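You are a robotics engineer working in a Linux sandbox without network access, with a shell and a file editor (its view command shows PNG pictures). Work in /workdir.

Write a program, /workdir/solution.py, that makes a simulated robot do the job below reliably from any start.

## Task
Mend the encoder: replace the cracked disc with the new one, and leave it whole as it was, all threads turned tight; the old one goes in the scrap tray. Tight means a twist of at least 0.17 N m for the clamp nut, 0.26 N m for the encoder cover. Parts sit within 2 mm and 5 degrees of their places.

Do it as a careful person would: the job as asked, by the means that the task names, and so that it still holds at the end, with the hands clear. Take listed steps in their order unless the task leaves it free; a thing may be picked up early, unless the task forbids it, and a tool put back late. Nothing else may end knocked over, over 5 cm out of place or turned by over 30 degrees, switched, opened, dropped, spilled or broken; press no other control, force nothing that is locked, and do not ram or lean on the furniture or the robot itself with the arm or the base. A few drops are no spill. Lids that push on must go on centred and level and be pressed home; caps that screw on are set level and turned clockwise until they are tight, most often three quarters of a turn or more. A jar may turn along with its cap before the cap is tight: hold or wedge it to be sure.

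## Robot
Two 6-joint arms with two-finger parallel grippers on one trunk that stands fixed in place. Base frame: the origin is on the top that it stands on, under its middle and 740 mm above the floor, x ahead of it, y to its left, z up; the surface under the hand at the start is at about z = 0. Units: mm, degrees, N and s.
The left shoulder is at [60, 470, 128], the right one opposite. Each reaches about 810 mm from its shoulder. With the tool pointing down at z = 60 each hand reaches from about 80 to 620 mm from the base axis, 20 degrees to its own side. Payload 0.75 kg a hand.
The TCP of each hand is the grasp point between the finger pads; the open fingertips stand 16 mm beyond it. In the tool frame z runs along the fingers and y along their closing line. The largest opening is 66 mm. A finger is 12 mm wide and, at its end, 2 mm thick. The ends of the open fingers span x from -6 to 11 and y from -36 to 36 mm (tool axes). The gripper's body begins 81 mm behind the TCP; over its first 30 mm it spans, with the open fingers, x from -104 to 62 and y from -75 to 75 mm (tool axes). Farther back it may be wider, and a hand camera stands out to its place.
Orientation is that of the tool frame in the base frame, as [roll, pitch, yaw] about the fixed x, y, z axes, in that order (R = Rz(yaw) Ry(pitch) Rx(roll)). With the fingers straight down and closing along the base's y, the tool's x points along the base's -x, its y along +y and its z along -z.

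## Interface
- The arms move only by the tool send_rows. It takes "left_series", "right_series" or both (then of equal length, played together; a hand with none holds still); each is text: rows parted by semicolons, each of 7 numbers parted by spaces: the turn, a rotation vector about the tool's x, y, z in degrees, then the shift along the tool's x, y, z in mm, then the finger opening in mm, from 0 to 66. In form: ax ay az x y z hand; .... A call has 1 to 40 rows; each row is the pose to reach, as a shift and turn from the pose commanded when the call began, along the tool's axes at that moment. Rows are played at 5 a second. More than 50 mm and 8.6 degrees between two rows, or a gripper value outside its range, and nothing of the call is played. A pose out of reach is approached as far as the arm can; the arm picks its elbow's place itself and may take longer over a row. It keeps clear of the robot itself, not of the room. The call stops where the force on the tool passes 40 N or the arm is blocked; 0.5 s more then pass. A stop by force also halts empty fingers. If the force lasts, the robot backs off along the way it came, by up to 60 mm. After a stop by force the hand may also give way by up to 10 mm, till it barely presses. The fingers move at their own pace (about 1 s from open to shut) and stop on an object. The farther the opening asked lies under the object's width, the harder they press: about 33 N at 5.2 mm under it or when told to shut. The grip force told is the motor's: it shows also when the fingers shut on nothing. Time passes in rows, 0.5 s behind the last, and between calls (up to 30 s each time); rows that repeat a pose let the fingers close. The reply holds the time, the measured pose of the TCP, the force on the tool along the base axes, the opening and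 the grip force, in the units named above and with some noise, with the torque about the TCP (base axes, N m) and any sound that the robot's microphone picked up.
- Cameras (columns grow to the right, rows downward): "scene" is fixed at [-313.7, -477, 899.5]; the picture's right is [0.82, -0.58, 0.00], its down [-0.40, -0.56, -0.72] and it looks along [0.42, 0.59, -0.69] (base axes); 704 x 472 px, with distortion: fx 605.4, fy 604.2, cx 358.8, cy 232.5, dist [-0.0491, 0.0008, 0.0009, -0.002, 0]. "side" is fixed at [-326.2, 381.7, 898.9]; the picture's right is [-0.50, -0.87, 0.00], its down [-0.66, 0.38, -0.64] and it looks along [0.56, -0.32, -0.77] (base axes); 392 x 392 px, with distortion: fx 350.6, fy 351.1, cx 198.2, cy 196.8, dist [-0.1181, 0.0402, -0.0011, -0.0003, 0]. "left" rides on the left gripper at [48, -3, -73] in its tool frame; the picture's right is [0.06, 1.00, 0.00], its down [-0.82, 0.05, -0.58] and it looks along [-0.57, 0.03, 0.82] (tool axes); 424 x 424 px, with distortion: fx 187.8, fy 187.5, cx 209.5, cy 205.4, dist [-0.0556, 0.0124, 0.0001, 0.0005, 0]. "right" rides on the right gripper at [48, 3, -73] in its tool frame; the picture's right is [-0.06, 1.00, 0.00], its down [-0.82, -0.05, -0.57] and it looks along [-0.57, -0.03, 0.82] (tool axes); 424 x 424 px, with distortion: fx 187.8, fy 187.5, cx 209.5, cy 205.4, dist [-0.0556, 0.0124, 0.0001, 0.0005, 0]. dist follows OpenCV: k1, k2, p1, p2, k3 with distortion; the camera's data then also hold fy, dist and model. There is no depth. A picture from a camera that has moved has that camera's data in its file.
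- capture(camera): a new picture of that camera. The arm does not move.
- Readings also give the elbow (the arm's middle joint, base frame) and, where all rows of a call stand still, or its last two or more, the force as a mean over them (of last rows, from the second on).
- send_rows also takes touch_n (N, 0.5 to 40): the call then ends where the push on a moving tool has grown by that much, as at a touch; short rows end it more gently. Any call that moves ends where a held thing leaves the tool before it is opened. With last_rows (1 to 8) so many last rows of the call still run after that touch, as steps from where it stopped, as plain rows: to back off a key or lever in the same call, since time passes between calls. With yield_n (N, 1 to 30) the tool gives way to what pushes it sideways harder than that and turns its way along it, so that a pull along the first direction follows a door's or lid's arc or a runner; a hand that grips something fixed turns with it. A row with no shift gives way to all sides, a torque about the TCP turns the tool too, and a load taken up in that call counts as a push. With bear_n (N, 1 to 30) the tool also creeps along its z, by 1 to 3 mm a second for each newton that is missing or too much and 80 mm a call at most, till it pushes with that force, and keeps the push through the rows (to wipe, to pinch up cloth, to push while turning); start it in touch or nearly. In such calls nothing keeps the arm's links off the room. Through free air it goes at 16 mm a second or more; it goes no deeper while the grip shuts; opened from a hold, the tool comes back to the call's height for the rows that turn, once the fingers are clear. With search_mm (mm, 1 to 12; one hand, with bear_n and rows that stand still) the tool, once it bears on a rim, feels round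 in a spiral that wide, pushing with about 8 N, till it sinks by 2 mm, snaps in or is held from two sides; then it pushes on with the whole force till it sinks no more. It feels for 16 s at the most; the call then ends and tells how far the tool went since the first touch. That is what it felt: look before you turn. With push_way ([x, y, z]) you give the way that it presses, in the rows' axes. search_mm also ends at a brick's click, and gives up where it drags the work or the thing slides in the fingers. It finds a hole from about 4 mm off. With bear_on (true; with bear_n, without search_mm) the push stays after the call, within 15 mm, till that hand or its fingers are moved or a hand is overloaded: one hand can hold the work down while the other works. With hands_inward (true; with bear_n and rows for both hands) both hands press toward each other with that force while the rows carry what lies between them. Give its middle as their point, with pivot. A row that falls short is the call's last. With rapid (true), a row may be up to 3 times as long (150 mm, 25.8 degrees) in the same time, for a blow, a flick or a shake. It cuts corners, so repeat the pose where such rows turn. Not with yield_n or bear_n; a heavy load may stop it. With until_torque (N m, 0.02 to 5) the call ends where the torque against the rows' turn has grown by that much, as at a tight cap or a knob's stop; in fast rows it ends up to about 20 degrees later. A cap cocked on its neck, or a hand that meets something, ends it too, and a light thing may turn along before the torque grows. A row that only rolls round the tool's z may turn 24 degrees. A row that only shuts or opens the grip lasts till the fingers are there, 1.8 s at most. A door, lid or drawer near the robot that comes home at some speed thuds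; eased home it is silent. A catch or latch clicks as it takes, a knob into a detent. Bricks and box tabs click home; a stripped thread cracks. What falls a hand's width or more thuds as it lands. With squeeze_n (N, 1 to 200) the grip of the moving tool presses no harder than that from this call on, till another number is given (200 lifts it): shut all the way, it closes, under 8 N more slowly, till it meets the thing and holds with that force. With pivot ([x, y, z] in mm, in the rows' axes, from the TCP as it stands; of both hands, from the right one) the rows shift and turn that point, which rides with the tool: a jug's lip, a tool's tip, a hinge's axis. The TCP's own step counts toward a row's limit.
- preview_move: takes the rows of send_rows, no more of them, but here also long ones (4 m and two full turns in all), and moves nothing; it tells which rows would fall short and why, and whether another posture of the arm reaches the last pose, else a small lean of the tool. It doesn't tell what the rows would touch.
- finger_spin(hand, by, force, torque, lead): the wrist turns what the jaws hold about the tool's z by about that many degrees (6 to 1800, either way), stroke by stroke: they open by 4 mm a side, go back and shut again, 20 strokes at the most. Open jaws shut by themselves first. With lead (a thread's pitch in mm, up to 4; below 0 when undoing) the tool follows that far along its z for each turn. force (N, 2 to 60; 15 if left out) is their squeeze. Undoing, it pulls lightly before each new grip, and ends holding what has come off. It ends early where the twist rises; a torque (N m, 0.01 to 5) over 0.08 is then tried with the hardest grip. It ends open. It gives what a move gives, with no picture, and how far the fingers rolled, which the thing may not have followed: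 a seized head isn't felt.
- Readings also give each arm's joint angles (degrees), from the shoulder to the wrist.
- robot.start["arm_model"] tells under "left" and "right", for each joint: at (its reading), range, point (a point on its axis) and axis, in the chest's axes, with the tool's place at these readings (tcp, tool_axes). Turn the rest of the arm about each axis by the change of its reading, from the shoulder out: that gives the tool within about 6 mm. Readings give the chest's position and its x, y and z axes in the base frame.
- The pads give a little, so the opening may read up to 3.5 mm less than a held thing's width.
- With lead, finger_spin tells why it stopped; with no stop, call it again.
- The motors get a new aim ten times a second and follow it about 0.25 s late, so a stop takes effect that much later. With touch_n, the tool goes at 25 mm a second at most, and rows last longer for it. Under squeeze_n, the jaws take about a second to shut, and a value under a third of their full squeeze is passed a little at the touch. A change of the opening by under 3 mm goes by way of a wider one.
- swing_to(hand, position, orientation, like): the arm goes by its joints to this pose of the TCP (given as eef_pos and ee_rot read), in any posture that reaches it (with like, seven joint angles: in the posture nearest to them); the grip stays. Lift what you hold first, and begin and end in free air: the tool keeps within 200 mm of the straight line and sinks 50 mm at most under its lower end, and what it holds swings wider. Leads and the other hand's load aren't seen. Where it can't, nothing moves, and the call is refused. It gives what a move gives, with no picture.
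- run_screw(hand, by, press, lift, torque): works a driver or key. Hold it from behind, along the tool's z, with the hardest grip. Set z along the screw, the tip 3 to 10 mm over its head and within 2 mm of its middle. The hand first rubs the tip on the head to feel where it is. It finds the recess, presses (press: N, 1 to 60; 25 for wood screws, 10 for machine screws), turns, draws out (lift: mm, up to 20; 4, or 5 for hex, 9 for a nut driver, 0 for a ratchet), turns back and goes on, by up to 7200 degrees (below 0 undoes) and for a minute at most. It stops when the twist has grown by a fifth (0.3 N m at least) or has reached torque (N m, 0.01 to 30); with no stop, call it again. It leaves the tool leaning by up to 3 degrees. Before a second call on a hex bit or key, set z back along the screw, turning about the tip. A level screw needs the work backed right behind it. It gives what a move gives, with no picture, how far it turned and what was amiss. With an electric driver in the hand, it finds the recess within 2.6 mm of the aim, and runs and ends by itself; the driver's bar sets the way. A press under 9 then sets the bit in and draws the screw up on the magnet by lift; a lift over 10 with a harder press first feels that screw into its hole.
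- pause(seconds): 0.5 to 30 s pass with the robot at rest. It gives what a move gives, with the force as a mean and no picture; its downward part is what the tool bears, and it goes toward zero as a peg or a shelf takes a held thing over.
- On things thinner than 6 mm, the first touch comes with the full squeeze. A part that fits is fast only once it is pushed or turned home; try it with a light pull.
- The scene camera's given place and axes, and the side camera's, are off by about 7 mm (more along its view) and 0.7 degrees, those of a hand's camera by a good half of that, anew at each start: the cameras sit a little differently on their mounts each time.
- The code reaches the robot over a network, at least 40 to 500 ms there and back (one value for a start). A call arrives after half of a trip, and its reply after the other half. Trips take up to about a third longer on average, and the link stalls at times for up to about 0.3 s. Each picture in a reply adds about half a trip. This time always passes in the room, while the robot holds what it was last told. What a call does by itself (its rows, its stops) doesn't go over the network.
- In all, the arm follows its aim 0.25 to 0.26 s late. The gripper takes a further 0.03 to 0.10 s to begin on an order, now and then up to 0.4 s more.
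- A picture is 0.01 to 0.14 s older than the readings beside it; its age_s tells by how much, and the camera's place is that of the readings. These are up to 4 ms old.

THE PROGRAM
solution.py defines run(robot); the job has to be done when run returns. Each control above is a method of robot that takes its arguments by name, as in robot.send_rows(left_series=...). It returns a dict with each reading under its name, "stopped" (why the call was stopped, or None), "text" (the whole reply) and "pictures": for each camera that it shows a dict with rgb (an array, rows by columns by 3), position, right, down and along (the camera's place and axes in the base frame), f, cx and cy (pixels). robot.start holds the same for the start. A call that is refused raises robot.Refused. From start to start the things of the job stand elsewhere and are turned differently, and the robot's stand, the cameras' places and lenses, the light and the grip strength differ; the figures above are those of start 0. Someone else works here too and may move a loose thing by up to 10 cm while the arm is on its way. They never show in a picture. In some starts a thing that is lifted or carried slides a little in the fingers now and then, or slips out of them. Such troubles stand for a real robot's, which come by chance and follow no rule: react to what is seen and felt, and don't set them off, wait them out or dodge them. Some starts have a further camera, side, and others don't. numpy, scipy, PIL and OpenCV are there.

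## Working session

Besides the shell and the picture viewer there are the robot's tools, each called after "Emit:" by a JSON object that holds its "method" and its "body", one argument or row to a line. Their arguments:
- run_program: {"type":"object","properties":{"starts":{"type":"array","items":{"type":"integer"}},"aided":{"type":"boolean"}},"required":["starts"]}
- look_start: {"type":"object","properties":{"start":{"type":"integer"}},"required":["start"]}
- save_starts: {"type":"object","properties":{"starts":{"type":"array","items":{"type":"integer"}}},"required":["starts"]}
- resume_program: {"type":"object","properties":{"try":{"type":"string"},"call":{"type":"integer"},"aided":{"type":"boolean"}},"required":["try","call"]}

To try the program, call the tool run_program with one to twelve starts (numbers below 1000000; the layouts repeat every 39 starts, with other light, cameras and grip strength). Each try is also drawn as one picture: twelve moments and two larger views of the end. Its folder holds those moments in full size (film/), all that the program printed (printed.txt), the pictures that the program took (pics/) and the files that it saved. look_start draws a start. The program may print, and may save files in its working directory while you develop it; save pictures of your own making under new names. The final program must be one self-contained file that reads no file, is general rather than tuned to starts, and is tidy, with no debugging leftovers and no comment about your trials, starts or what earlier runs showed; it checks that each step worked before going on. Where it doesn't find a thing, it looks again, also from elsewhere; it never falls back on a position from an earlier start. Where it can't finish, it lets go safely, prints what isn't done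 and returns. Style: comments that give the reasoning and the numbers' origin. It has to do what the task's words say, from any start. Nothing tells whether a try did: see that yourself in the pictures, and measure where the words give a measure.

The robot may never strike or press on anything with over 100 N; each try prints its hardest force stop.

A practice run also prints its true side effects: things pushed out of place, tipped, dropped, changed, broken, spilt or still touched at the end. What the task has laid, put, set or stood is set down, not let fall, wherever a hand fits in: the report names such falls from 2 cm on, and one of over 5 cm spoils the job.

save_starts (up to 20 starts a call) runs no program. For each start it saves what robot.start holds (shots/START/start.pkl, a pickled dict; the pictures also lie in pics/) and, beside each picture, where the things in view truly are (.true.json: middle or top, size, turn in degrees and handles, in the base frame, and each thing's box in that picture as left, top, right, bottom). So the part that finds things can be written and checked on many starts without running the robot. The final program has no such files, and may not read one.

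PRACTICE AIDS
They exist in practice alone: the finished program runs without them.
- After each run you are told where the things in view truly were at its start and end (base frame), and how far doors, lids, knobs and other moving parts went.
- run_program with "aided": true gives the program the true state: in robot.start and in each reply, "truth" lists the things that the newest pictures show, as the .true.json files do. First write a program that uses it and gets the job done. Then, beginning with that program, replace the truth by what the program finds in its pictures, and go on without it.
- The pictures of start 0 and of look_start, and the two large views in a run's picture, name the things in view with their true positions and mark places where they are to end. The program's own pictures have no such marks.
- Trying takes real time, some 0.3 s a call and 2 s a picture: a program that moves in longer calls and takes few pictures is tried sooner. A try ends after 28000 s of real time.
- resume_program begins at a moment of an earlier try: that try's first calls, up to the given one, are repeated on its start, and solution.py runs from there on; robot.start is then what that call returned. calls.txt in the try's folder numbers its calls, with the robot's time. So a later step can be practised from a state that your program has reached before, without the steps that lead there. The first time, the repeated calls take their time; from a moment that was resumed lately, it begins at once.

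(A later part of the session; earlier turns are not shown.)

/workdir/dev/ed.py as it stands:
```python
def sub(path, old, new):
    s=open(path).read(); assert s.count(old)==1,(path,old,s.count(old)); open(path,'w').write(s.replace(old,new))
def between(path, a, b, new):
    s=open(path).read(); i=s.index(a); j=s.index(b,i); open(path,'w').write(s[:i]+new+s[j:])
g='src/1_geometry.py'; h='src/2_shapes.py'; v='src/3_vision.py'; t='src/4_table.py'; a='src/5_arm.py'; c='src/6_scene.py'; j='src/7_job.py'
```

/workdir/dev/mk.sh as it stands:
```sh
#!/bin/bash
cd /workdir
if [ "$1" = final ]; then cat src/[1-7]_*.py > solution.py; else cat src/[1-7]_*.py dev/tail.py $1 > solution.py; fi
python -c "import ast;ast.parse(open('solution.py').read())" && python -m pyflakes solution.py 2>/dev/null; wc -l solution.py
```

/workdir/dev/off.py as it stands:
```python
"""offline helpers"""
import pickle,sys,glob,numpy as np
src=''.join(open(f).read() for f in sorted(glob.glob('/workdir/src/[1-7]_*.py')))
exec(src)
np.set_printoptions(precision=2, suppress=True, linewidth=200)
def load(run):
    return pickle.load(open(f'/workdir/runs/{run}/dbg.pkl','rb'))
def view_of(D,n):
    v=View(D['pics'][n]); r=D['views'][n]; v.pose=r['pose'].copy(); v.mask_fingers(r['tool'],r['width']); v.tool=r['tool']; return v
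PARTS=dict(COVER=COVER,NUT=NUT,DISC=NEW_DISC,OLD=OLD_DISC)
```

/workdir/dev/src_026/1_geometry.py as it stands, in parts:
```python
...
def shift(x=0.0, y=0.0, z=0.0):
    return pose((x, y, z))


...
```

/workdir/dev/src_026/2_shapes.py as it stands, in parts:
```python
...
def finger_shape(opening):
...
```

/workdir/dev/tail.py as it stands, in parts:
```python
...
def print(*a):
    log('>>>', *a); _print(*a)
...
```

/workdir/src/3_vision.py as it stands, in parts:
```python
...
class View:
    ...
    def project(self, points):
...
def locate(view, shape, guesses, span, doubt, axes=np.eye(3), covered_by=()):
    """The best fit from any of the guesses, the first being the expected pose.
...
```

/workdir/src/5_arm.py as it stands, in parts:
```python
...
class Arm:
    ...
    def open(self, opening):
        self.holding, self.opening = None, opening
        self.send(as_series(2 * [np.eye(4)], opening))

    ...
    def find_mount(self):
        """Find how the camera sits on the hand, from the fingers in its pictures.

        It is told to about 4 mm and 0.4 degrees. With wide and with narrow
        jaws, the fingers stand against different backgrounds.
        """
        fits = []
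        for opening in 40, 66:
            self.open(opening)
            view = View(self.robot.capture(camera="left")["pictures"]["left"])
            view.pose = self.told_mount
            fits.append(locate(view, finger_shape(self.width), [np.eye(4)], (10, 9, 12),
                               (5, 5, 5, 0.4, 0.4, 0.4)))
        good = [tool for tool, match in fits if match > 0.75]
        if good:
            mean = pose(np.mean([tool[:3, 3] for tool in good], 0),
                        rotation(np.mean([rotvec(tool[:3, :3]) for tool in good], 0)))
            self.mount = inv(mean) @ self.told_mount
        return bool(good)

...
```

```bash
cd /workdir; cat > /tmp/e.py <<'EOF'
exec(open('dev/ed.py').read())
sub(a,'''        It is told to about 4 mm and 0.4 degrees. With wide and with narrow
        jaws, the fingers stand against different backgrounds.
        """
        fits = []
''','''        It is told to about 4 mm and 0.4 degrees, and far worse along its view. With
        wide and with narrow jaws, the fingers stand against different backgrounds.
        """
        fits, axes = [], self.told_mount[:3, :3]
        guesses = [shift(*far * axes[:, 2]) for far in (0, -20, 20)]
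''')
sub(a,'''            fits.append(locate(view, finger_shape(self.width), [np.eye(4)], (10, 9, 12),
                               (5, 5, 5, 0.4, 0.4, 0.4)))
''','''            fits.append(locate(view, finger_shape(self.width), guesses, (11, 11, 10),
                               (4, 4, 9, 0.4, 0.4, 0.4), axes))
''')
EOF
python /tmp/e.py; grep -n "===\|>>>\|spot\|truth new\|offsets" runs/029_start32/log.txt | sed -n '1,200p' | cut -c1-260 | awk 'NR>=1' | head -90
```

```text
1:=== get_ready (call 0)
2:   truth new disc [117.0, 305.0, 8.0] tilt 0 yaw 166.0
31:   spot p3 new disc ('0.50', array([118.3 , 307.3 ,  -3.31]), array([ 0.02, -0.04,  1.  ])) [(0.5, 2, array([118., 307.])), (0.22, 0, array([ 78., 197.])), (0.12, 1, array([144., 331.]))]
32:   spot p4 new disc ('0.62', array([118.33, 306.33,  -1.82]), array([-0.01, -0.06,  1.  ])) [(0.62, 3, array([118., 306.])), (0.24, 3, array([177., 197.])), (0.13, 2, array([144., 318.]))]
33:   spot p5 new disc None [(0.13, 1, array([ 77., 193.])), (0.05, 0, array([154., 208.]))]
34:   spot p6 new disc None [(0.09, 5, array([196., 167.])), (0.09, 0, array([89., 76.]))]
35:   offsets [-0.    0.64  0.   -2.8   0.03  0.19] stand [129.41 140.66  -2.28] leaflet (array([304.  , 160.  ,  -2.28]), np.float64(-2.5)) tray [174. -90.] carrier [180. 344.] lying {'new disc': array([118.33, 306.33,  -1.82])}
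36:=== fetch cover (call 20)
37:=== unscrew cover (call 20)
90:=== lift cover [ 0.   0.  48.5] (call 52)
98:=== set_aside cover (call 55)
99:=== set_down cover [ 10.   236.    -2.28] 0 -0.0 (call 56)
119:=== fetch clamp nut (call 65)
120:=== unscrew clamp nut (call 65)
228:=== lift clamp nut [ 0.   0.  18.5] (call 128)
235:=== set_aside clamp nut (call 131)
236:=== set_down clamp nut [250.   112.    -2.28] 0 0.0 (call 132)
257:=== scrap old disc (call 142)
258:=== fetch old disc (call 142)
280:=== lift old disc [ 3.   0.  21.5] (call 154)
291:=== set_down old disc [172.   -74.     1.72] 0 (call 160)
319:=== fetch new disc (call 174)
323:   spot p37 new disc ('0.58', array([118.34, 306.87,  -2.24]), array([-0.03, -0.01,  1.  ])) [(0.58, 1, array([118., 307.])), (0.3, 1, array([ 472., -158.])), (0.25, 5, array([159., -72.]))]
324:=== pick_up new disc  (call 177)
325:   truth new disc [58.0, 370.0, 8.0] tilt 0 yaw 168.0
329:>>> Mishap: the new disc is no longer where it was.
330:=== back_off (call 180)
334:=== fetch new disc (call 183)
338:   spot p39 new disc ('0.51', array([ 58.21, 371.28,  -1.33]), array([0.01, 0.02, 1.  ])) [(0.51, 1, array([ 58., 371.])), (0.29, 5, array([ 474., -158.])), (0.23, 0, array([158., -75.]))]
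339:=== pick_up new disc  (call 186)
340:>>> Mishap: the hand can't get at the new disc.
341:=== back_off (call 186)
343:=== fetch new disc (call 187)
347:   spot p40 new disc None [(0.38, 0, array([ 58., 371.])), (0.3, 2, array([158., -75.])), (0.3, 0, array([186.,  -9.]))]
350:   spot p41 new disc None [(0.34, 1, array([ 57., 370.])), (0.17, 1, array([176., 199.])), (0.1, 3, array([197., 532.]))]
353:   spot p42 new disc ('0.49', array([ 58.47, 371.84,  -2.74]), array([0.  , 0.03, 1.  ])) [(0.49, 1, array([ 58., 372.])), (0.25, 2, array([ 79., 198.])), (0.17, 1, array([162., 213.]))]
356:   spot p43 new disc None [(0.39, 1, array([ 58., 371.])), (0.32, 18, array([188., -24.])), (0.25, 8, array([159., -76.]))]
359:   spot p44 new disc None [(0.31, 2, array([ 57., 370.])), (0.1, 2, array([200., 532.]))]
362:   spot p45 new disc ('0.41', array([ 58.09, 370.66,  -2.12]), array([0.01, 0.03, 1.  ])) [(0.41, 2, array([ 58., 371.])), (0.14, 6, array([ 24., 249.])), (0.09, 3, array([ 67., 339.]))]
365:   spot p46 new disc None [(0.38, 1, array([ 58., 371.])), (0.37, 2, array([186.,  -7.]))]
368:   spot p47 new disc None [(0.34, 1, array([ 57., 370.])), (0.11, 3, array([198., 532.]))]
371:   spot p48 new disc None [(0.3, 2, array([149., -55.])), (0.24, 3, array([158., -84.])), (0.09, 3, array([ 75., 207.]))]
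374:   spot p49 new disc None [(0.23, 1, array([178., -61.])), (0.14, 2, array([194., 112.])), (0.11, 1, array([194., 170.]))]
377:   spot p50 new disc ('0.41', array([ 57.08, 369.76,  -2.45]), array([0.05, 0.06, 1.  ])) [(0.41, 4, array([ 57., 370.])), (0.28, 2, array([170., 104.])), (0.11, 3, array([157., 211.]))]
380:   spot p51 new disc None [(0.41, 1, array([ 58., 371.])), (0.3, 1, array([187., -11.])), (0.26, 11, array([157., -77.]))]
383:   spot p52 new disc None [(0.34, 1, array([ 57., 370.])), (0.25, 1, array([200.,  -2.])), (0.2, 10, array([114., 216.]))]
386:   spot p53 new disc ('0.43', array([ 56.39, 370.57,  -0.98]), array([-0.  ,  0.04,  1.  ])) [(0.43, 2, array([ 56., 371.])), (0.18, 1, array([  2., 253.])), (0.07, 0, array([189., 132.]))]
389:   spot p54 new disc None [(0.41, 1, array([ 58., 370.])), (0.28, 2, array([179.,  -9.]))]
392:   spot p55 new disc None [(0.36, 1, array([ 58., 370.])), (0.2, 3, array([201.,  -4.])), (0.07, 0, array([196., 112.]))]
395:   spot p56 new disc None [(0.27, 1, array([ 466., -110.])), (0.21, 3, array([468., 419.])), (0.07, 0, array([108., 206.]))]
398:   spot p57 new disc None [(0.19, 3, array([143., -54.])), (0.19, 6, array([182., 329.])), (0.18, 1, array([158., -82.]))]
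402:   spot p58 new disc ('0.43', array([ 60.9 , 372.62,  -2.22]), array([-0.02,  0.02,  1.  ])) [(0.43, 1, array([ 61., 373.])), (0.25, 2, array([182., 200.])), (0.14, 2, array([198., 109.]))]
405:   spot p59 new disc None [(0.42, 0, array([ 58., 371.])), (0.29, 12, array([159., -76.])), (0.26, 3, array([185.,  -8.]))]
408:   spot p60 new disc None [(0.35, 1, array([ 57., 370.])), (0.16, 3, array([175., 213.])), (0.1, 2, array([ 63., 343.]))]
412:   spot p61 new disc ('0.46', array([ 59.83, 369.44,  -2.24]), array([-0.01,  0.05,  1.  ])) [(0.59, 1, array([178., -85.])), (0.46, 2, array([ 60., 369.])), (0.17, 0, array([181., 195.]))]
415:   spot p62 new disc None [(0.39, 1, array([ 58., 371.])), (0.3, 0, array([186.,  -7.])), (0.26, 3, array([160., -74.]))]
418:   spot p63 new disc None [(0.34, 0, array([ 58., 370.])), (0.12, 4, array([185., 121.]))]
422:   spot p64 new disc None [(0.24, 3, array([ 80., 192.])), (0.15, 2, array([ 28., 240.])), (0.07, 0, array([158., 207.]))]
425:   spot p65 new disc None [(0.62, 2, array([175., -74.])), (0.24, 4, array([161., -86.])), (0.18, 4, array([ 67., 189.]))]
426:>>> Mishap: the new disc is not to be seen.
427:=== back_off (call 243)
429:=== fetch new disc (call 244)
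433:   spot p66 new disc ('0.56', array([ 58.24, 371.99,  -2.51]), array([0.01, 0.02, 1.  ])) [(0.56, 1, array([ 58., 372.])), (0.37, 5, array([ 449., -139.])), (0.22, 1, array([ 78., 198.]))]
436:   spot p67 new disc None [(0.41, 0, array([ 58., 371.])), (0.25, 2, array([180., -11.])), (0.13, 3, array([127., -10.]))]
439:   spot p68 new disc None [(0.34, 1, array([ 58., 370.])), (0.15, 2, array([151., 214.])), (0.1, 5, array([203., 535.]))]
442:   spot p69 new disc ('0.41', array([ 58.43, 370.97,  -2.  ]), array([-0.  ,  0.04,  1.  ])) [(0.41, 2, array([ 58., 371.])), (0.19, 1, array([ 25., 252.])), (0.1, 2, array([ 66., 339.]))]
445:   spot p70 new disc None [(0.4, 1, array([ 58., 371.])), (0.4, 1, array([177., -87.])), (0.29, 1, array([186.,  -8.]))]
448:   spot p71 new disc None [(0.35, 1, array([ 57., 370.])), (0.14, 6, array([176., 215.])), (0.09, 5, array([200., 534.]))]
451:   spot p72 new disc None [(0.31, 1, array([148., -54.])), (0.22, 3, array([158., -84.])), (0.11, 3, array([ 75., 207.]))]
454:   spot p73 new disc ('0.54', array([172.54, -73.34,  -0.73]), array([-0.01, -0.03,  1.  ])) [(0.54, 1, array([173., -73.])), (0.16, 2, array([-17., -47.])), (0.09, 0, array([194., 169.]))]
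457:   spot p74 new disc None [(0.2, 7, array([144., -57.])), (0.17, 4, array([163., -85.])), (0.16, 5, array([171., -62.]))]
461:   spot p75 new disc None [(0.21, 6, array([173., -62.])), (0.14, 6, array([180.,  88.])), (0.08, 1, array([191., 118.]))]
465:   spot p76 new disc ('0.46', array([ 57.32, 370.17,  -1.61]), array([0.02, 0.04, 1.  ])) [(0.46, 2, array([ 57., 370.])), (0.27, 2, array([170., 104.])), (0.14, 1, array([103., 209.]))]
468:   spot p77 new disc None [(0.4, 0, array([ 58., 371.])), (0.34, 0, array([186.,  -8.]))]
471:   spot p78 new disc None [(0.33, 1, array([ 58., 370.])), (0.09, 3, array([200., 532.])), (0.09, 2, array([187., 125.]))]
474:   spot p79 new disc ('0.45', array([ 56.23, 370.45,  -1.49]), array([0.02, 0.04, 1.  ])) [(0.45, 2, array([ 56., 370.])), (0.14, 1, array([ 31., 276.])), (0.08, 0, array([193., 132.]))]
477:   spot p80 new disc None [(0.39, 1, array([ 58., 371.])), (0.32, 6, array([181., -10.])), (0.26, 1, array([158., -76.]))]
480:   spot p81 new disc None [(0.35, 1, array([ 58., 370.])), (0.19, 3, array([203.,  -2.])), (0.1, 3, array([199., 529.]))]
483:   spot p82 new disc None [(0.29, 1, array([ 472., -112.])), (0.25, 0, array([468., 419.])), (0.15, 3, array([ 30., 234.]))]
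486:   spot p83 new disc None [(0.19, 6, array([179., 329.])), (0.15, 1, array([162., -89.])), (0.09, 2, array([192., 184.]))]
490:   spot p84 new disc ('0.40', array([ 60.96, 372.43,  -1.99]), array([-0.  ,  0.03,  1.  ])) [(0.4, 1, array([ 61., 372.])), (0.31, 5, array([176., -58.])), (0.15, 0, array([197., 183.]))]
493:   spot p85 new disc None [(0.4, 0, array([ 58., 371.])), (0.18, 3, array([128., -10.]))]
496:   spot p86 new disc None [(0.33, 2, array([ 58., 370.])), (0.14, 2, array([150., 213.]))]
500:   spot p87 new disc ('0.46', array([ 59.51, 369.23,  -1.96]), array([-0.01,  0.04,  1.  ])) [(0.63, 1, array([178., -85.])), (0.46, 2, array([ 60., 369.])), (0.17, 0, array([181., 195.]))]
503:   spot p88 new disc None [(0.4, 0, array([ 58., 371.])), (0.25, 1, array([158., -73.])), (0.17, 5, array([ 80., 182.]))]
506:   spot p89 new disc None [(0.33, 1, array([ 57., 370.])), (0.14, 2, array([175., 212.]))]
510:   spot p90 new disc None [(0.23, 0, array([ 27., 237.])), (0.11, 1, array([ 31., 360.])), (0.07, 4, array([163., 206.]))]
513:   spot p91 new disc None [(0.62, 1, array([175., -74.])), (0.26, 2, array([161., -85.])), (0.14, 3, array([197., 111.]))]
514:>>> Mishap: the new disc is not to be seen.
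515:=== back_off (call 302)
```

```bash
cd /workdir; python dev/show.py 029_start32 3 4 37 39 40 41 -z 1.3 -f DISC; sed -n 319,346p runs/029_start32/log.txt | cut -c1-250
```

```text
=== fetch new disc (call 174)
c175 t338.9 fetch/open/send n2 [0.000 0.000 0.000 0.000 0.000 0.000 37.000]  [149.3, -4.1, 211.7] q6 -0.3 F [-1.3, 3.3, -0.5] Mz -0.03 w 36.5 0.1  
c176 t343.4 move/go/send n18 [-2.416 30.519 -7.768 286.036 26.327 -131.440 37.000]  [109.7, 303.4, 172.0] q6 -0.2 F [-0.3, -2.9, 1.4] Mz 0.07 w 36.5 0.0  
      move miss [-0.11  0.53  0.23] tilt 1.05 within 6.0
   spot p37 new disc ('0.58', array([118.34, 306.87,  -2.24]), array([-0.03, -0.01,  1.  ])) [(0.58, 1, array([118., 307.])), (0.3, 1, array([ 472., -158.])), (0.25, 5, array([159., -72.]))]
=== pick_up new disc  (call 177)
   truth new disc [58.0, 370.0, 8.0] tilt 0 yaw 168.0
c179 t347.3 move/go/send n10 [-2.433 1.559 -0.623 2.062 3.997 108.811 37.000]  [109.2, 301.9, 64.5] q6 3.8 F [2.1, 0.2, 1.5] Mz -0.04 w 36.5 0.1  
      move miss [ 1.82 -0.01  1.61] tilt 0.11 within 6.0
   fit p38 fit_lying DISC m=0.03 at [123.02 313.5   -2.15] d [4.68 6.63 0.09] rot [0.14 0.21 0.  ] tilt 1.7
>>> Mishap: the new disc is no longer where it was.
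=== back_off (call 180)
c181 t349.4 back_off/open/send n2 [0.000 0.000 0.000 0.000 0.000 0.000 52.500]  [108.9, 302.5, 64.2] q6 3.8 F [1.0, 0.6, 0.4] Mz -0.07 w 52.5 0.1  
c182 t351.7 back_off/go/send n7 [0.450 -0.934 0.798 -1.654 -1.951 -49.394 52.500]  [106.1, 304.6, 107.3] q6 3.4 F [-0.4, 0.9, -2.8] Mz 0.05 w 52.5 0.0  
c183 t353.7 back_off/go/send n6 [0.250 -0.210 0.686 1.068 -1.842 -65.364 52.500]  [105.7, 304.5, 173.2] q6 3.0 F [-0.8, -0.3, -2.8] Mz 0.05 w 52.5 0.1  
=== fetch new disc (call 183)
c184 t355.1 fetch/open/send n2 [0.000 0.000 0.000 0.000 0.000 0.000 37.000]  [105.9, 304.8, 174.3] q6 3.0 F [1.7, -0.5, -2.4] Mz 0.01 w 36.5 0.0  
c185 t356.7 move/go/send n4 [1.761 1.075 -0.208 -0.349 3.288 7.742 37.000]  [108.1, 303.2, 171.3] q6 -0.1 F [-1.0, 0.0, -0.2] Mz 0.07 w 36.5 0.2  
      move miss [-0.38 -1.21  0.89] tilt 0.36 within 6.0
   spot p39 new disc ('0.51', array([ 58.21, 371.28,  -1.33]), array([0.01, 0.02, 1.  ])) [(0.51, 1, array([ 58., 371.])), (0.29, 5, array([ 474., -158.])), (0.23, 0, array([158., -75.]))]
=== pick_up new disc  (call 186)
>>> Mishap: the hand can't get at the new disc.
=== back_off (call 186)
c187 t359.0 back_off/open/send n2 [0.000 0.000 0.000 0.000 0.000 0.000 52.500]  [108.6, 303.2, 171.0] q6 -0.1 F [1.1, -1.2, 2.6] Mz -0.01 w 52.5 0.1  
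=== fetch new disc (call 187)
c188 t360.4 fetch/open/send n2 [0.000 0.000 0.000 0.000 0.000 0.000 37.000]  [108.4, 303.2, 170.9] q6 -0.3 F [0.0, -1.9, 1.7] Mz 0.04 w 36.5 0.1  
c189 t363.1 move/go/send n9 [-0.091 0.187 21.658 85.355 -33.007 0.768 37.000]  [49.7, 371.2, 170.8] q6 -0.3 F [2.1, -1.9, 1.0] Mz -0.08 w 36.5 0.0  
      move miss [-0.67  1.23  0.47] tilt 0.93 within 6.0
```

View /tmp/m.png

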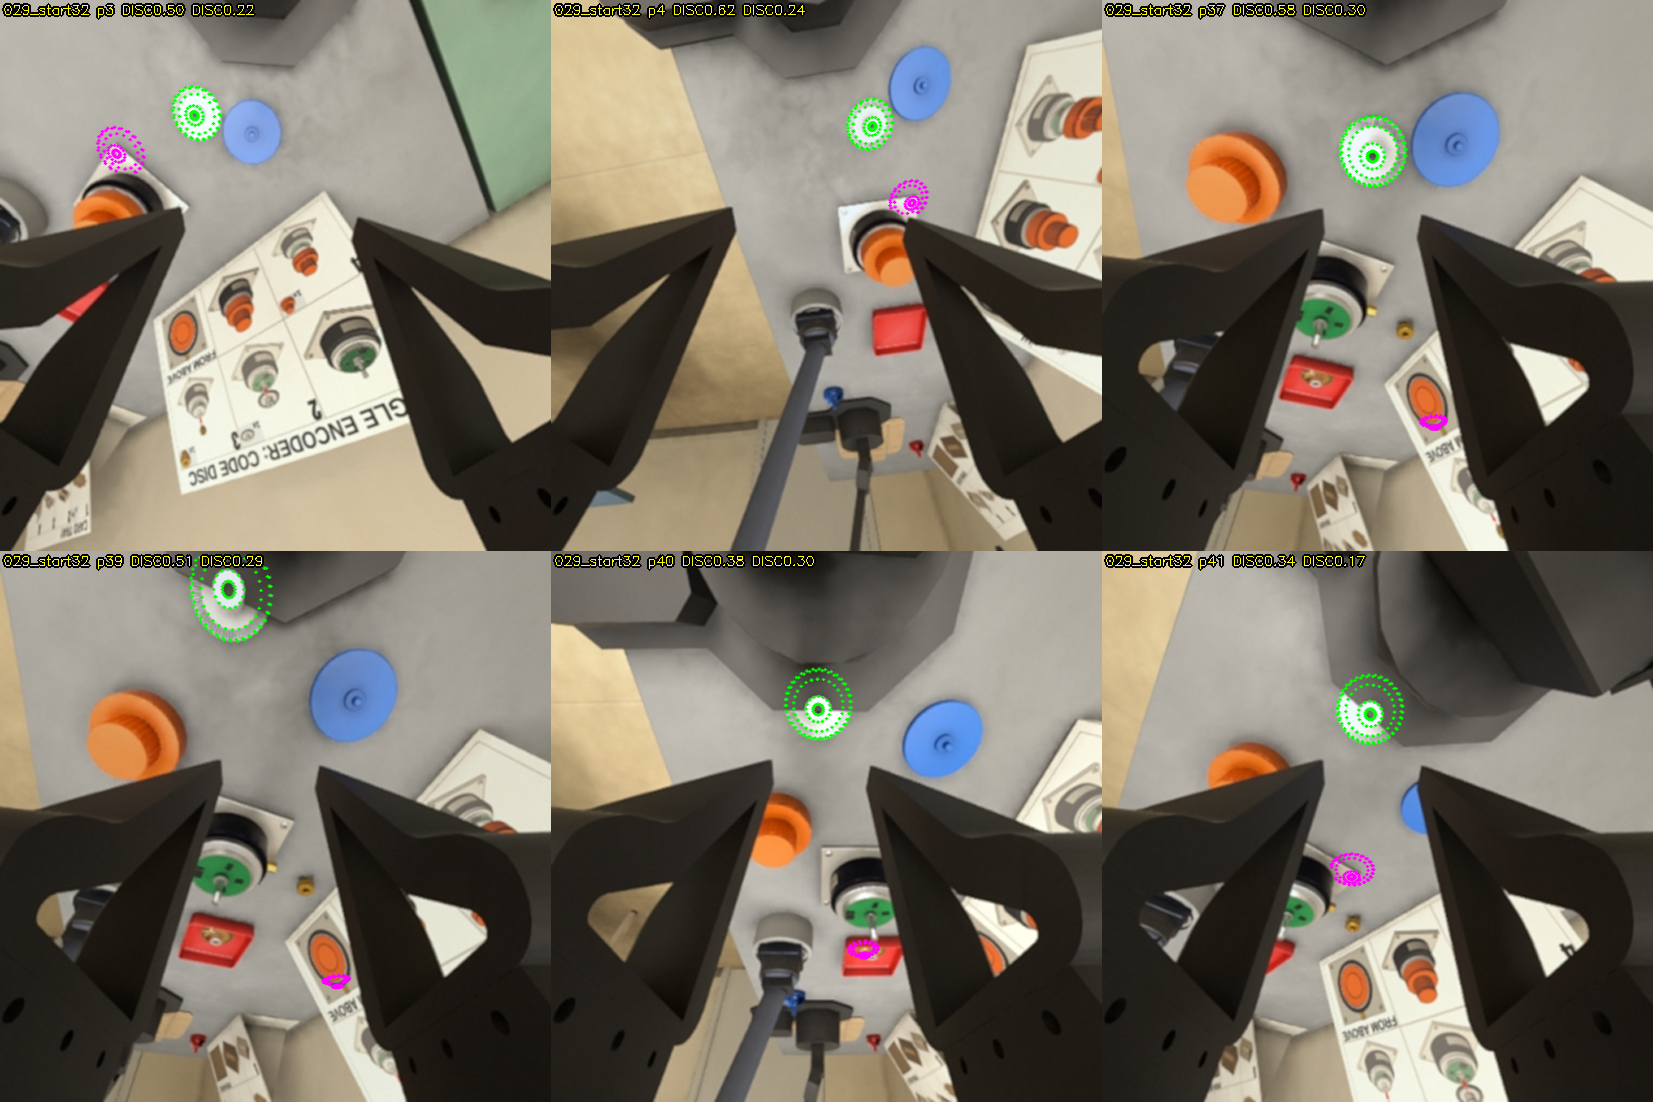

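```bash
cd /workdir; for r in runs/02[689]_start*; do echo -n "$r: "; awk '/=== fetch new disc/{f=1} /=== fetch clamp nut/{if(f)exit} f' $r/log.txt | grep -E "spot p[0-9]+ new disc|fit_lying DISC|in hand p[0-9]+ new|measure_height DISC" | head -12 | sed -E "s/.*spot p[0-9]+ new disc \('([0-9.]+)'.*/S\1/; s/.*spot p.*None.*/Snone/; s/.*fit_lying DISC m=([0-9.]+).*/L\1/; s/.*measure_height DISC m=([0-9.]+).*/H\1/; s/.*in hand[^]]*\][^]]*\] ([0-9.]+).*/I\1/" | tr '\n' ' '; echo; done; python dev/show.py 029_start32 37 4 40 -z 4 -b 130 -n -f DISC; python - <<'EOF'
import cv2,pickle,numpy as np
D=pickle.load(open('/workdir/runs/029_start32/dbg.pkl','rb'))
ims=[]
for n,(x,y) in (37,(208,115)),(4,(245,75)),(40,(205,118)):
    im=np.asarray(D['pics'][n]['rgb']).astype(np.uint8)[max(y-70,0):max(y-70,0)+140,x-70:x+70]
    ims.append(cv2.resize(im,None,fx=4,fy=4,interpolation=cv2.INTER_CUBIC))
cv2.imwrite('/tmp/m.png',np.hstack(ims)[...,::-1])
EOF
```

```text
runs/026_start10: S0.70 L0.78 L0.88 I0.47 S0.66 L0.73 L0.80 I0.69 I0.62 I0.65 I0.65 I0.66 
runs/026_start11: S0.68 L0.81 L0.89 I0.80 I0.66 I0.64 I0.67 I0.66 I0.67 H0.72 
runs/026_start12: S0.72 L0.86 L0.87 I0.79 I0.71 I0.74 I0.75 I0.75 I0.74 I0.75 H0.74 
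runs/026_start15: S0.66 L0.70 L0.76 I0.65 I0.60 I0.62 I0.61 H0.61 
runs/026_start16: S0.61 L0.78 L0.79 I0.77 I0.68 I0.67 I0.67 I0.68 H0.75 
runs/026_start17: S0.71 L0.77 L0.86 I0.63 I0.61 I0.64 I0.64 H0.68 
runs/026_start18: S0.58 L0.79 L0.77 I0.50 I0.63 I0.63 I0.66 H0.72 
runs/026_start3: S0.63 L0.66 L0.81 I0.67 I0.55 I0.57 I0.57 H0.66 
runs/028_start17: S0.69 L0.80 L0.81 I0.68 I0.59 I0.62 I0.58 I0.61 I0.60 I0.61 I0.68 H0.67 
runs/028_start19: S0.71 L0.78 L0.82 I0.72 I0.60 I0.61 I0.66 I0.66 H0.65 
runs/028_start20: S0.67 L0.03 Snone S0.62 L0.83 L0.90 I0.73 I0.62 I0.69 I0.69 I0.71 I0.71 
runs/028_start21: S0.70 L0.89 L0.89 I0.85 I0.70 I0.76 I0.74 I0.76 I0.75 I0.75 H0.76 
runs/028_start22: S0.65 L0.63 L0.77 I0.69 I0.60 I0.61 I0.62 I0.62 I0.64 H0.66 
runs/028_start23: S0.61 L0.68 L0.81 I0.82 I0.65 I0.65 I0.67 I0.70 H0.71 
runs/028_start24: S0.59 L0.67 L0.79 I0.60 I0.62 I0.66 I0.64 I0.70 H0.65 
runs/028_start25: S0.72 L0.83 L0.88 I0.76 I0.68 I0.71 I0.70 I0.70 H0.70 
runs/028_start26: S0.65 L0.72 L0.80 I0.68 I0.62 I0.68 I0.69 I0.78 H0.77 
runs/028_start27: S0.63 L0.77 L0.84 I0.73 I0.59 I0.61 I0.62 I0.61 I0.66 H0.68 
runs/028_start28: S0.65 L0.86 L0.88 I0.59 I0.67 I0.67 I0.67 I0.73 H0.77 
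runs/028_start29: Snone Snone S0.60 S0.50 L0.73 L0.73 I0.55 I0.58 I0.57 I0.62 I0.61 H0.71 
runs/029_start2: S0.71 L0.80 L0.75 I0.71 I0.55 I0.61 I0.62 I0.59 I0.61 I0.68 H0.68 
runs/029_start30: 
runs/029_start31: S0.69 L0.82 L0.83 I0.71 I0.68 I0.71 I0.72 I0.77 H0.77 
runs/029_start32: S0.58 L0.03 S0.51 Snone Snone S0.49 Snone Snone S0.41 Snone Snone Snone 
runs/029_start33: S0.62 L0.68 L0.77 I0.71 I0.77 I0.75 I0.74 I0.75 I0.75 H0.75 
runs/029_start34: S0.65 L0.06 S0.63 L0.80 L0.87 I0.85 I0.59 I0.59 I0.60 I0.60 I0.59 I0.58 
runs/029_start35: S0.67 L0.88 L0.89 I0.89 I0.64 I0.66 I0.61 I0.72 H0.75 
runs/029_start36: S0.73 L0.83 L0.88 I0.63 I0.72 I0.72 I0.75 I0.76 H0.76 
runs/029_start37: S0.67 L0.69 L0.75 I0.65 I0.52 I0.53 I0.55 I0.56 I0.55 I0.56 I0.55 I0.55 
runs/029_start38: S0.70 L0.70 L0.78 I0.62 I0.51 I0.56 I0.59 I0.54 I0.55 I0.62 H0.63 
runs/029_start4: S0.66 L0.79 L0.82 I0.45 I0.49 L0.57 S0.72 L0.76 L0.80 I0.69 I0.67 I0.67 
runs/029_start5: S0.65 L0.75 L0.88 I0.75 I0.62 I0.65 I0.64 I0.65 I0.64 I0.66 I0.48 I0.67 
```

View /tmp/m.png

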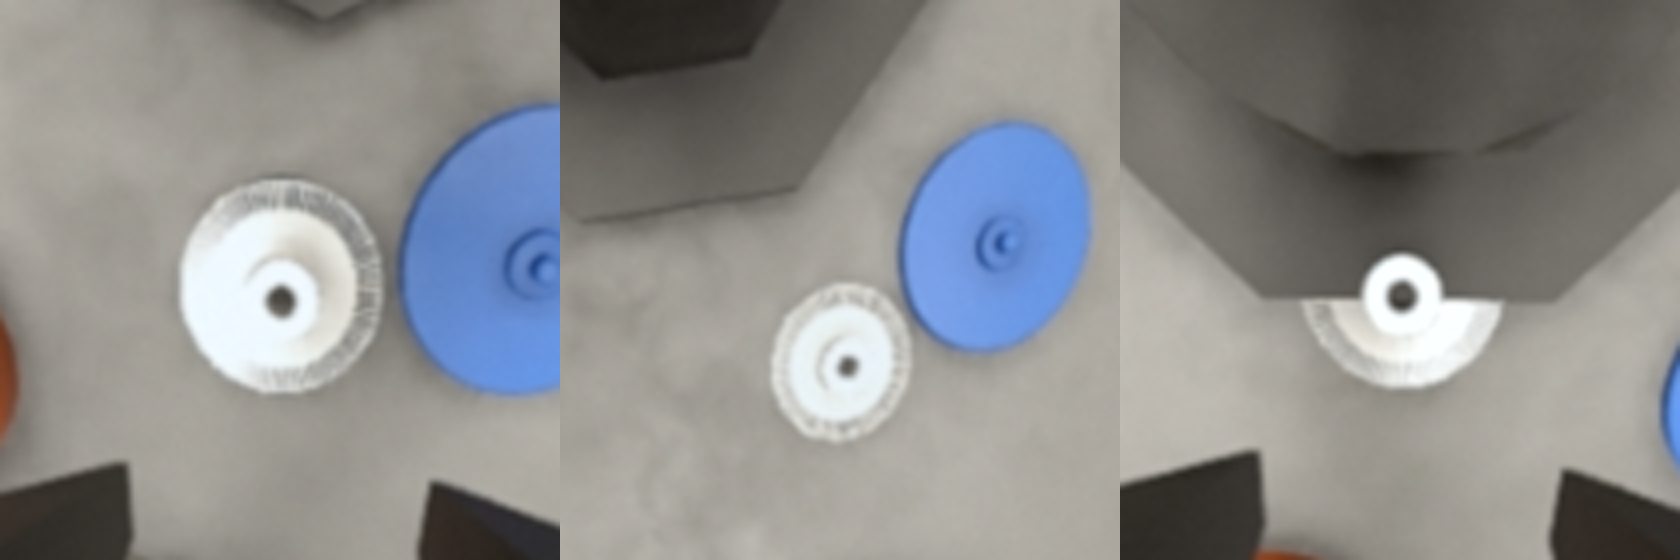

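```bash
cd /workdir; cat > /tmp/t.py <<'EOF'
exec(open('dev/off.py').read())
D=load('029_start32')
obs={'A':[(4,(180.5,60)),(40,(170.5,122.25))],'B':[(4,(234.25,51.75)),(40,(244.25,122.5)),(37,(218.5,50))]}
for k,o in obs.items():
    vs=[(view_of(D,n),np.array(p)-.4) for n,p in o]
    r=least_squares(lambda x:np.concatenate([v.project(x[None])[0]-p for v,p in vs]),[60,370,5]); print(k,r.x,r.fun)
EOF
python /tmp/t.py; cat dev/res.py
```

```text
A [  8.45 367.97  -3.67] [ 8.35  2.01 -5.97 -2.29]
B [ 99.16 369.98  -9.87] [11.1   0.46 -5.62 -2.88 -2.83  0.18]
"""res.py RUN CALL 'python statements using job' : build a solution that goes on from a snapshot"""
import sys,pickle,base64,zlib,subprocess,textwrap
run,call,body=sys.argv[1],int(sys.argv[2]),sys.argv[3]
D=pickle.load(open(f'/workdir/runs/{run}/dbg.pkl','rb'))
if call not in D['snap']: sys.exit(str(sorted(D['snap'])))
b=base64.b64encode(zlib.compress(pickle.dumps(D['snap'][call]))).decode()
open('/workdir/dev/x_res.py','w').write(f'''
import base64, zlib
def _run(robot):
    job = _restore(robot, pickle.loads(zlib.decompress(base64.b64decode("{b}")))); arm, scene = job.arm, job.scene
    _JOB.append(job)
'''+textwrap.indent(body,'    ')+'\n')
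subprocess.run(['/workdir/dev/mk.sh','dev/x_res.py'])
```

```bash
cd /workdir; cat > /tmp/t.py <<'EOF'
exec(open('dev/off.py').read())
D=load('029_start32')
obs={'B':[(39,(219.2,54.6)),(40,(244.25,122.5)),(37,(218.5,50)),(41,(231.5,149.2))],'B2':[(40,(244.25,122.5)),(37,(218.5,50))]}
for k,o in obs.items():
    vs=[(view_of(D,n),np.array(p)-.4) for n,p in o]
    r=least_squares(lambda x:np.concatenate([v.project(x[None])[0]-p for v,p in vs]),[60,370,5]); print(k,r.x,r.fun)
print(D['snap'][186][0]['base'], D['snap'][186][1]['stand'][:3,3])
EOF
python /tmp/t.py
python dev/res.py 029_start32 186 '
part=NEW_DISC; frame=scene.lying[part]
for out in 0,3,6,9:
  for swing in 0,-14,14:
    hold=shift(0,0,out)@swung(part,nominal_hold(part),swing)
    print(out,swing,[(roll,int(scene.clearance(job.tool_for(frame,roll,hold),part)),int(arm.reaches(raised(job.tool_for(frame,roll,hold),HOVER),job.tool_for(frame,roll,hold)))) for roll in (-160,-90,-45,0,45,90,160)])
'
```

```text
B [102.15 370.16   6.48] [-0.42  0.52 -1.13 -0.13  0.41 -0.24  1.05  0.49]
B2 [102.43 369.99   8.11] [-0.69  0.33  0.66 -0.07]
[ 60. 470.] [129.41 140.66  -2.28]
1707 solution.py
```

Emit:
{"method": "resume_program", "body": {
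  "try": "runs/029_start32",
  "call": 186,
  "aided": true
}}

```text
start 32: the program ran to its end; ended at 385 s after 84 calls; force stops 0; side effects: none; picture: runs/030_start32/film.png
truly, at the start (base frame, mm): new disc middle [117.0, 305.0, 8.0], turned 166.0 degrees; encoder cover middle [125.0, 140.0, 82.0], turned -90.0 degrees; encoder scrap top [165.0, -90.0, 4.0], turned -90.0 degrees; leaflet middle [393.0, 152.0, 133.0], turned -93.0 degrees; disc carrier middle [180.0, 341.0, 11.0], turned -118.0 degrees; leaflet middle [424.0, -680.0, 133.0], turned -90.0 degrees; card tray left back ear middle [184.0, -558.0, 2.0], turned to 0.0 degrees (shut 90.0, open 0.0); card tray left outer wall middle [95.0, -552.0, 2.0], turned to 0.0 degrees (shut 90.0, open 0.0); card tray back wall middle [186.0, -680.0, 2.0], turned to 0.0 degrees (shut 90.0, open 0.0); red impeller middle [270.0, -770.0, 23.0], turned -90.0 degrees; card tray middle [95.0, -680.0, 2.0], turned -90.0 degrees; card tray left front ear middle [6.0, -558.0, 2.0], turned to 0.0 degrees (shut 90.0, open 0.0)
truly, at the end (base frame, mm): new disc middle [58.0, 370.0, 8.0], turned 168.0 degrees; clamp nut middle [247.0, 108.0, 10.0], turned 16.0 degrees; encoder cover middle [11.0, 240.0, 28.0], turned -141.0 degrees; cracked disc middle [165.0, -76.0, 12.0], turned -90.0 degrees; encoder scrap top [165.0, -90.0, 4.0], turned -90.0 degrees; disc carrier middle [180.0, 341.0, 11.0], turned -118.0 degrees; leaflet middle [393.0, 152.0, 133.0], turned -93.0 degrees; leaflet middle [424.0, -680.0, 133.0], turned -90.0 degrees; card tray left back ear middle [184.0, -558.0, 2.0], turned to 0.0 degrees (shut 90.0, open 0.0); card tray left outer wall middle [95.0, -552.0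, 2.0], turned to 0.0 degrees (shut 90.0, open 0.0); card tray back wall middle [186.0, -680.0, 2.0], turned to 0.0 degrees (shut 90.0, open 0.0); red impeller middle [270.0, -770.0, 23.0], turned -90.0 degrees; scrap tray middle [165.0, -90.0, 12.0], turned -90.0 degrees; card tray middle [95.0, -680.0, 2.0], turned -90.0 degrees; blue plug middle [30.0, 708.0, 7.0], turned 1.0 degrees; card tray left front ear middle [6.0, -558.0, 2.0], turned to 0.0 degrees (shut 90.0, open 0.0)
truly, parts that move: card tray left back ear turns from 90 (shut) to 0 (open) degrees: 0 at the start, 0 to 0 on the way, 0 at the end; card tray left outer wall turns from 90 (shut) to 0 (open) degrees: 0 at the start, 0 to 0 on the way, 0 at the end; card tray back wall turns from 90 (shut) to 0 (open) degrees: 0 at the start, 0 to 0 on the way, 0 at the end; card tray left front ear turns from 90 (shut) to 0 (open) degrees: 0 at the start, 0 to 0 on the way, 0 at the end
0 0 [(-160, -28, 0), (-90, -19, 0), (-45, -13, 0), (0, -16, 0), (45, -12, 0), (90, -20, 0), (160, -28, 0)]
0 -14 [(-160, -41, 0), (-90, -24, 0), (-45, -6, 0), (0, -3, 0), (45, -6, 0), (90, -24, 0), (160, -40, 0)]
0 14 [(-160, -10, 0), (-90, -22, 0), (-45, -34, 0), (0, -31, 0), (45, -33, 0), (90, -22, 0), (160, -10, 0)]
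3 0 [(-160, -25, 0), (-90, -19, 0), (-45, -13, 0), (0, -16, 0), (45, -12, 0), (90, -20, 0), (160, -25, 0)]
3 -14 [(-160, -40, 0), (-90, -21, 0), (-45, -3, 0), (0, -1, 0), (45, -3, 0), (90, -21, 0), (160, -40, 0)]
3 14 [(-160, -7, 0), (-90, -19, 0), (-45, -34, 0), (0, -31, 0), (45, -34, 0), (90, -19, 0), (160, -7, 0)]
6 0 [(-160, -22, 0), (-90, -19, 0), (-45, -13, 0), (0, -16, 0), (45, -12, 0), (90, -20, 0), (160, -22, 0)]
6 -14 [(-160, -40, 0), (-90, -18, 0), (-45, 0, 0), (0, 0, 0), (45, 0, 0), (90, -18, 0), (160, -39, 0)]
6 14 [(-160, -4, 0), (-90, -16, 0), (-45, -31, 0), (0, -32, 0), (45, -31, 0), (90, -16, 0), (160, -4, 0)]
9 0 [(-160, -19, 0), (-90, -19, 0), (-45, -13, 0), (0, -16, 0), (45, -12, 0), (90, -18, 0), (160, -19, 0)]
9 -14 [(-160, -39, 0), (-90, -15, 0), (-45, 0, 0), (0, 2, 0), (45, 0, 0), (90, -15, 0), (160, -38, 0)]
9 14 [(-160, -1, 0), (-90, -13, 0), (-45, -28, 0), (0, -33, 0), (45, -28, 0), (90, -13, 0), (160, -1, 0)]
calls 84 pics 0 time 0.0 cpu 1
```

```bash
cd /workdir; python dev/res.py 029_start32 186 '
part=NEW_DISC; frame0=scene.lying[part]
for far in 0,15,30,50:
  frame=shift(0,-far)@frame0
  for out in 0,8:
    for swing in 0,-14,-25,-35,-45:
      hold=shift(0,0,out)@swung(part,nominal_hold(part),swing)
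      res=[]
      for roll,h in (0,hold),(170,shift(0,0,out)@swung(part,nominal_hold(part),-swing)):
        t=job.tool_for(frame,roll,h)
        res.append((int(scene.clearance(t,part)),int(arm.reaches(raised(t,HOVER),t)),arm.solve(t) is not None))
      print(far,out,swing,res)
'
```

```text
1713 solution.py
```

Emit:
{"method": "resume_program", "body": {
  "try": "runs/029_start32",
  "call": 186,
  "aided": true
}}

```text
start 32: the program ran to its end; ended at 373 s after 48 calls; force stops 0; side effects: none; picture: runs/031_start32/film.png
truly, at the start (base frame, mm): new disc middle [117.0, 305.0, 8.0], turned 166.0 degrees; encoder cover middle [125.0, 140.0, 82.0], turned -90.0 degrees; encoder scrap top [165.0, -90.0, 4.0], turned -90.0 degrees; leaflet middle [393.0, 152.0, 133.0], turned -93.0 degrees; disc carrier middle [180.0, 341.0, 11.0], turned -118.0 degrees; leaflet middle [424.0, -680.0, 133.0], turned -90.0 degrees; card tray left back ear middle [184.0, -558.0, 2.0], turned to 0.0 degrees (shut 90.0, open 0.0); card tray left outer wall middle [95.0, -552.0, 2.0], turned to 0.0 degrees (shut 90.0, open 0.0); card tray back wall middle [186.0, -680.0, 2.0], turned to 0.0 degrees (shut 90.0, open 0.0); red impeller middle [270.0, -770.0, 23.0], turned -90.0 degrees; card tray middle [95.0, -680.0, 2.0], turned -90.0 degrees; card tray left front ear middle [6.0, -558.0, 2.0], turned to 0.0 degrees (shut 90.0, open 0.0)
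truly, at the end (base frame, mm): new disc middle [58.0, 370.0, 8.0], turned 168.0 degrees; clamp nut middle [247.0, 108.0, 10.0], turned 16.0 degrees; encoder cover middle [11.0, 240.0, 28.0], turned -141.0 degrees; cracked disc middle [165.0, -76.0, 12.0], turned -90.0 degrees; encoder scrap top [165.0, -90.0, 4.0], turned -90.0 degrees; disc carrier middle [180.0, 341.0, 11.0], turned -118.0 degrees; leaflet middle [393.0, 152.0, 133.0], turned -93.0 degrees; leaflet middle [424.0, -680.0, 133.0], turned -90.0 degrees; card tray left back ear middle [184.0, -558.0, 2.0], turned to 0.0 degrees (shut 90.0, open 0.0); card tray left outer wall middle [95.0, -552.0, 2.0], turned to 0.0 degrees (shut 90.0, open 0.0); card tray back wall middle [186.0, -680.0, 2.0], turned to 0.0 degrees (shut 90.0, open 0.0); red impeller middle [270.0, -770.0, 23.0], turned -90.0 degrees; scrap tray middle [165.0, -90.0, 12.0], turned -90.0 degrees; card tray middle [95.0, -680.0, 2.0], turned -90.0 degrees; blue plug middle [30.0, 708.0, 7.0], turned 1.0 degrees; card tray left front ear middle [6.0, -558.0, 2.0], turned to 0.0 degrees (shut 90.0, open 0.0)
truly, parts that move: card tray left back ear turns from 90 (shut) to 0 (open) degrees: 0 at the start, 0 to 0 on the way, 0 at the end; card tray left outer wall turns from 90 (shut) to 0 (open) degrees: 0 at the start, 0 to 0 on the way, 0 at the end; card tray back wall turns from 90 (shut) to 0 (open) degrees: 0 at the start, 0 to 0 on the way, 0 at the end; card tray left front ear turns from 90 (shut) to 0 (open) degrees: 0 at the start, 0 to 0 on the way, 0 at the end
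0 0 0 [(-16, 0, True), (-28, 0, True)]
0 0 -14 [(-3, 0, True), (-10, 0, False)]
0 0 -25 [(-3, 0, True), (-5, 0, False)]
0 0 -35 [(-20, 0, True), (-6, 0, False)]
0 0 -45 [(-19, 0, True), (-7, 0, False)]
0 8 0 [(-16, 0, True), (-20, 0, True)]
0 8 -14 [(1, 0, True), (-2, 0, False)]
0 8 -25 [(1, 0, True), (0, 0, False)]
0 8 -35 [(-17, 0, True), (0, 0, False)]
0 8 -45 [(-21, 0, True), (-1, 0, False)]
15 0 0 [(-1, 0, True), (-28, 0, True)]
15 0 -14 [(4, 0, True), (-4, 0, False)]
15 0 -25 [(-3, 1, True), (0, 0, False)]
15 0 -35 [(-14, 1, True), (-3, 0, False)]
15 0 -45 [(-20, 1, True), (-6, 0, False)]
15 8 0 [(-1, 0, True), (-20, 0, True)]
15 8 -14 [(6, 0, True), (-1, 0, False)]
15 8 -25 [(3, 1, True), (2, 0, False)]
15 8 -35 [(-7, 1, True), (-7, 0, False)]
15 8 -45 [(-17, 1, True), (-11, 0, False)]
30 0 0 [(13, 0, True), (-28, 0, True)]
30 0 -14 [(17, 1, True), (-4, 0, False)]
30 0 -25 [(-1, 1, True), (-5, 0, False)]
30 0 -35 [(-13, 1, True), (-17, 0, False)]
30 0 -45 [(-18, 1, True), (-20, 0, False)]
30 8 0 [(13, 0, True), (-20, 0, True)]
30 8 -14 [(20, 1, True), (2, 0, False)]
30 8 -25 [(3, 1, True), (1, 0, False)]
30 8 -35 [(-7, 1, True), (-13, 0, False)]
30 8 -45 [(-12, 1, True), (-25, 0, False)]
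50 0 0 [(18, 1, True), (-17, 0, True)]
50 0 -14 [(7, 1, True), (7, 0, False)]
50 0 -25 [(0, 1, True), (-5, 0, False)]
50 0 -35 [(-5, 1, True), (-20, 0, False)]
50 0 -45 [(-14, 1, True), (-31, 0, False)]
50 8 0 [(19, 1, True), (-17, 0, True)]
50 8 -14 [(7, 1, True), (9, 0, False)]
50 8 -25 [(0, 1, True), (1, 0, False)]
50 8 -35 [(-9, 1, True), (-13, 0, False)]
50 8 -45 [(-15, 1, True), (-29, 0, False)]
calls 48 pics 0 time 0.0 cpu 1
```

```bash
cd /workdir; grep preview runs/031_start32/log.txt | cut -c1-260 | head -50
```

```text
c1 preview left hand would fall short: row 6, 7, 8 (row 6: the arm would meet the robot's body; short by 41.0 mm and 0.0 degrees; no clear posture reaches the last pose fr
c2 preview left hand would fall short: row 6, 7, 8 (row 6: the arm would meet the robot's body; short by 38.0 mm and 0.0 degrees; no clear posture reaches the last pose fr
c3 preview left hand would fall short: row 6, 7, 8 (row 6: the arm would meet the robot's body; short by 39.0 mm and 0.0 degrees; no clear posture reaches the last pose fr
c4 preview left hand would fall short: row 7, 8 (row 7: the arm would meet the robot's body; short by 39.0 mm and 0.0 degrees; no clear posture reaches the last pose from 
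c5 preview left hand would fall short: row 7, 8 (row 7: the arm would meet the robot's body; short by 18.0 mm and 0.0 degrees; no clear posture reaches the last pose from 
c6 preview left hand would fall short: row 8 (row 8: the arm would meet the robot's body; short by 10.0 mm and 0.0 degrees; no clear posture reaches the last pose from her
c7 preview left hand would fall short: row 6, 7, 8 (row 6: the arm would meet the robot's body; short by 33.0 mm and 0.0 degrees; no clear posture reaches the last pose fr
c8 preview left hand would fall short: row 6, 7, 8 (row 6: the arm would meet the robot's body; short by 30.0 mm and 0.0 degrees; no clear posture reaches the last pose fr
c9 preview left hand would fall short: row 6, 7, 8 (row 6: the arm would meet the robot's body; short by 29.0 mm and 0.0 degrees; no clear posture reaches the last pose fr
c10 preview left hand would fall short: row 7, 8 (row 7: the arm would meet the robot's body; short by 32.0 mm and 0.0 degrees; no clear posture reaches the last pose from 
c11 preview left hand would fall short: row 7, 8 (row 7: the arm would meet the robot's body; short by 10.0 mm and 0.0 degrees; no clear posture reaches the last pose from 
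c12 preview left hand would fall short: row 8 (row 8: the arm would meet the robot's body; short by 7.0 mm and 0.0 degrees; no clear posture reaches the last pose from here
c13 preview left hand would fall short: row 6, 7, 8 (row 6: the arm would meet the robot's body; short by 26.0 mm and 0.0 degrees; no clear posture reaches the last pose fr
c14 preview left hand would fall short: row 6, 7, 8 (row 6: the arm would meet the robot's body; short by 36.0 mm and 0.0 degrees; no clear posture reaches the last pose fr
c15 preview left hand would fall short: row 7, 8 (row 7: the arm would meet the robot's body; short by 14.0 mm and 0.0 degrees; no clear posture reaches the last pose from 
c19 preview left hand would fall short: row 6, 7, 8 (row 6: the arm would meet the robot's body; short by 17.0 mm and 0.0 degrees; no clear posture reaches the last pose fr
c20 preview left hand would fall short: row 6, 7, 8 (row 6: the arm would meet the robot's body; short by 28.0 mm and 0.0 degrees; no clear posture reaches the last pose fr
c21 preview left hand would fall short: row 7, 8 (row 7: the arm would meet the robot's body; short by 4.0 mm and 0.0 degrees; no clear posture reaches the last pose from h
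c25 preview left hand would fall short: row 7, 8 (row 7: the arm would meet the robot's body; short by 22.0 mm and 0.0 degrees; no clear posture reaches the last pose from 
c26 preview left hand would fall short: row 7, 8 (row 7: the arm would meet the robot's body; short by 46.0 mm and 1.0 degrees; no clear posture reaches the last pose from 
c31 preview left hand would fall short: row 7, 8 (row 7: the arm would meet the robot's body; short by 13.0 mm and 0.0 degrees; no clear posture reaches the last pose from 
c32 preview left hand would fall short: row 7, 8 (row 7: the arm would meet the robot's body; short by 43.0 mm and 1.0 degrees; no clear posture reaches the last pose from 
c38 preview left hand would fall short: row 7, 8 (row 7: the arm would meet the robot's body; short by 4.0 mm and 0.0 degrees; no clear posture reaches the last pose from h
c44 preview left hand would fall short: row 8 (row 8: the arm would meet the robot's body; short by 6.0 mm and 0.0 degrees; no clear posture reaches the last pose from here
```

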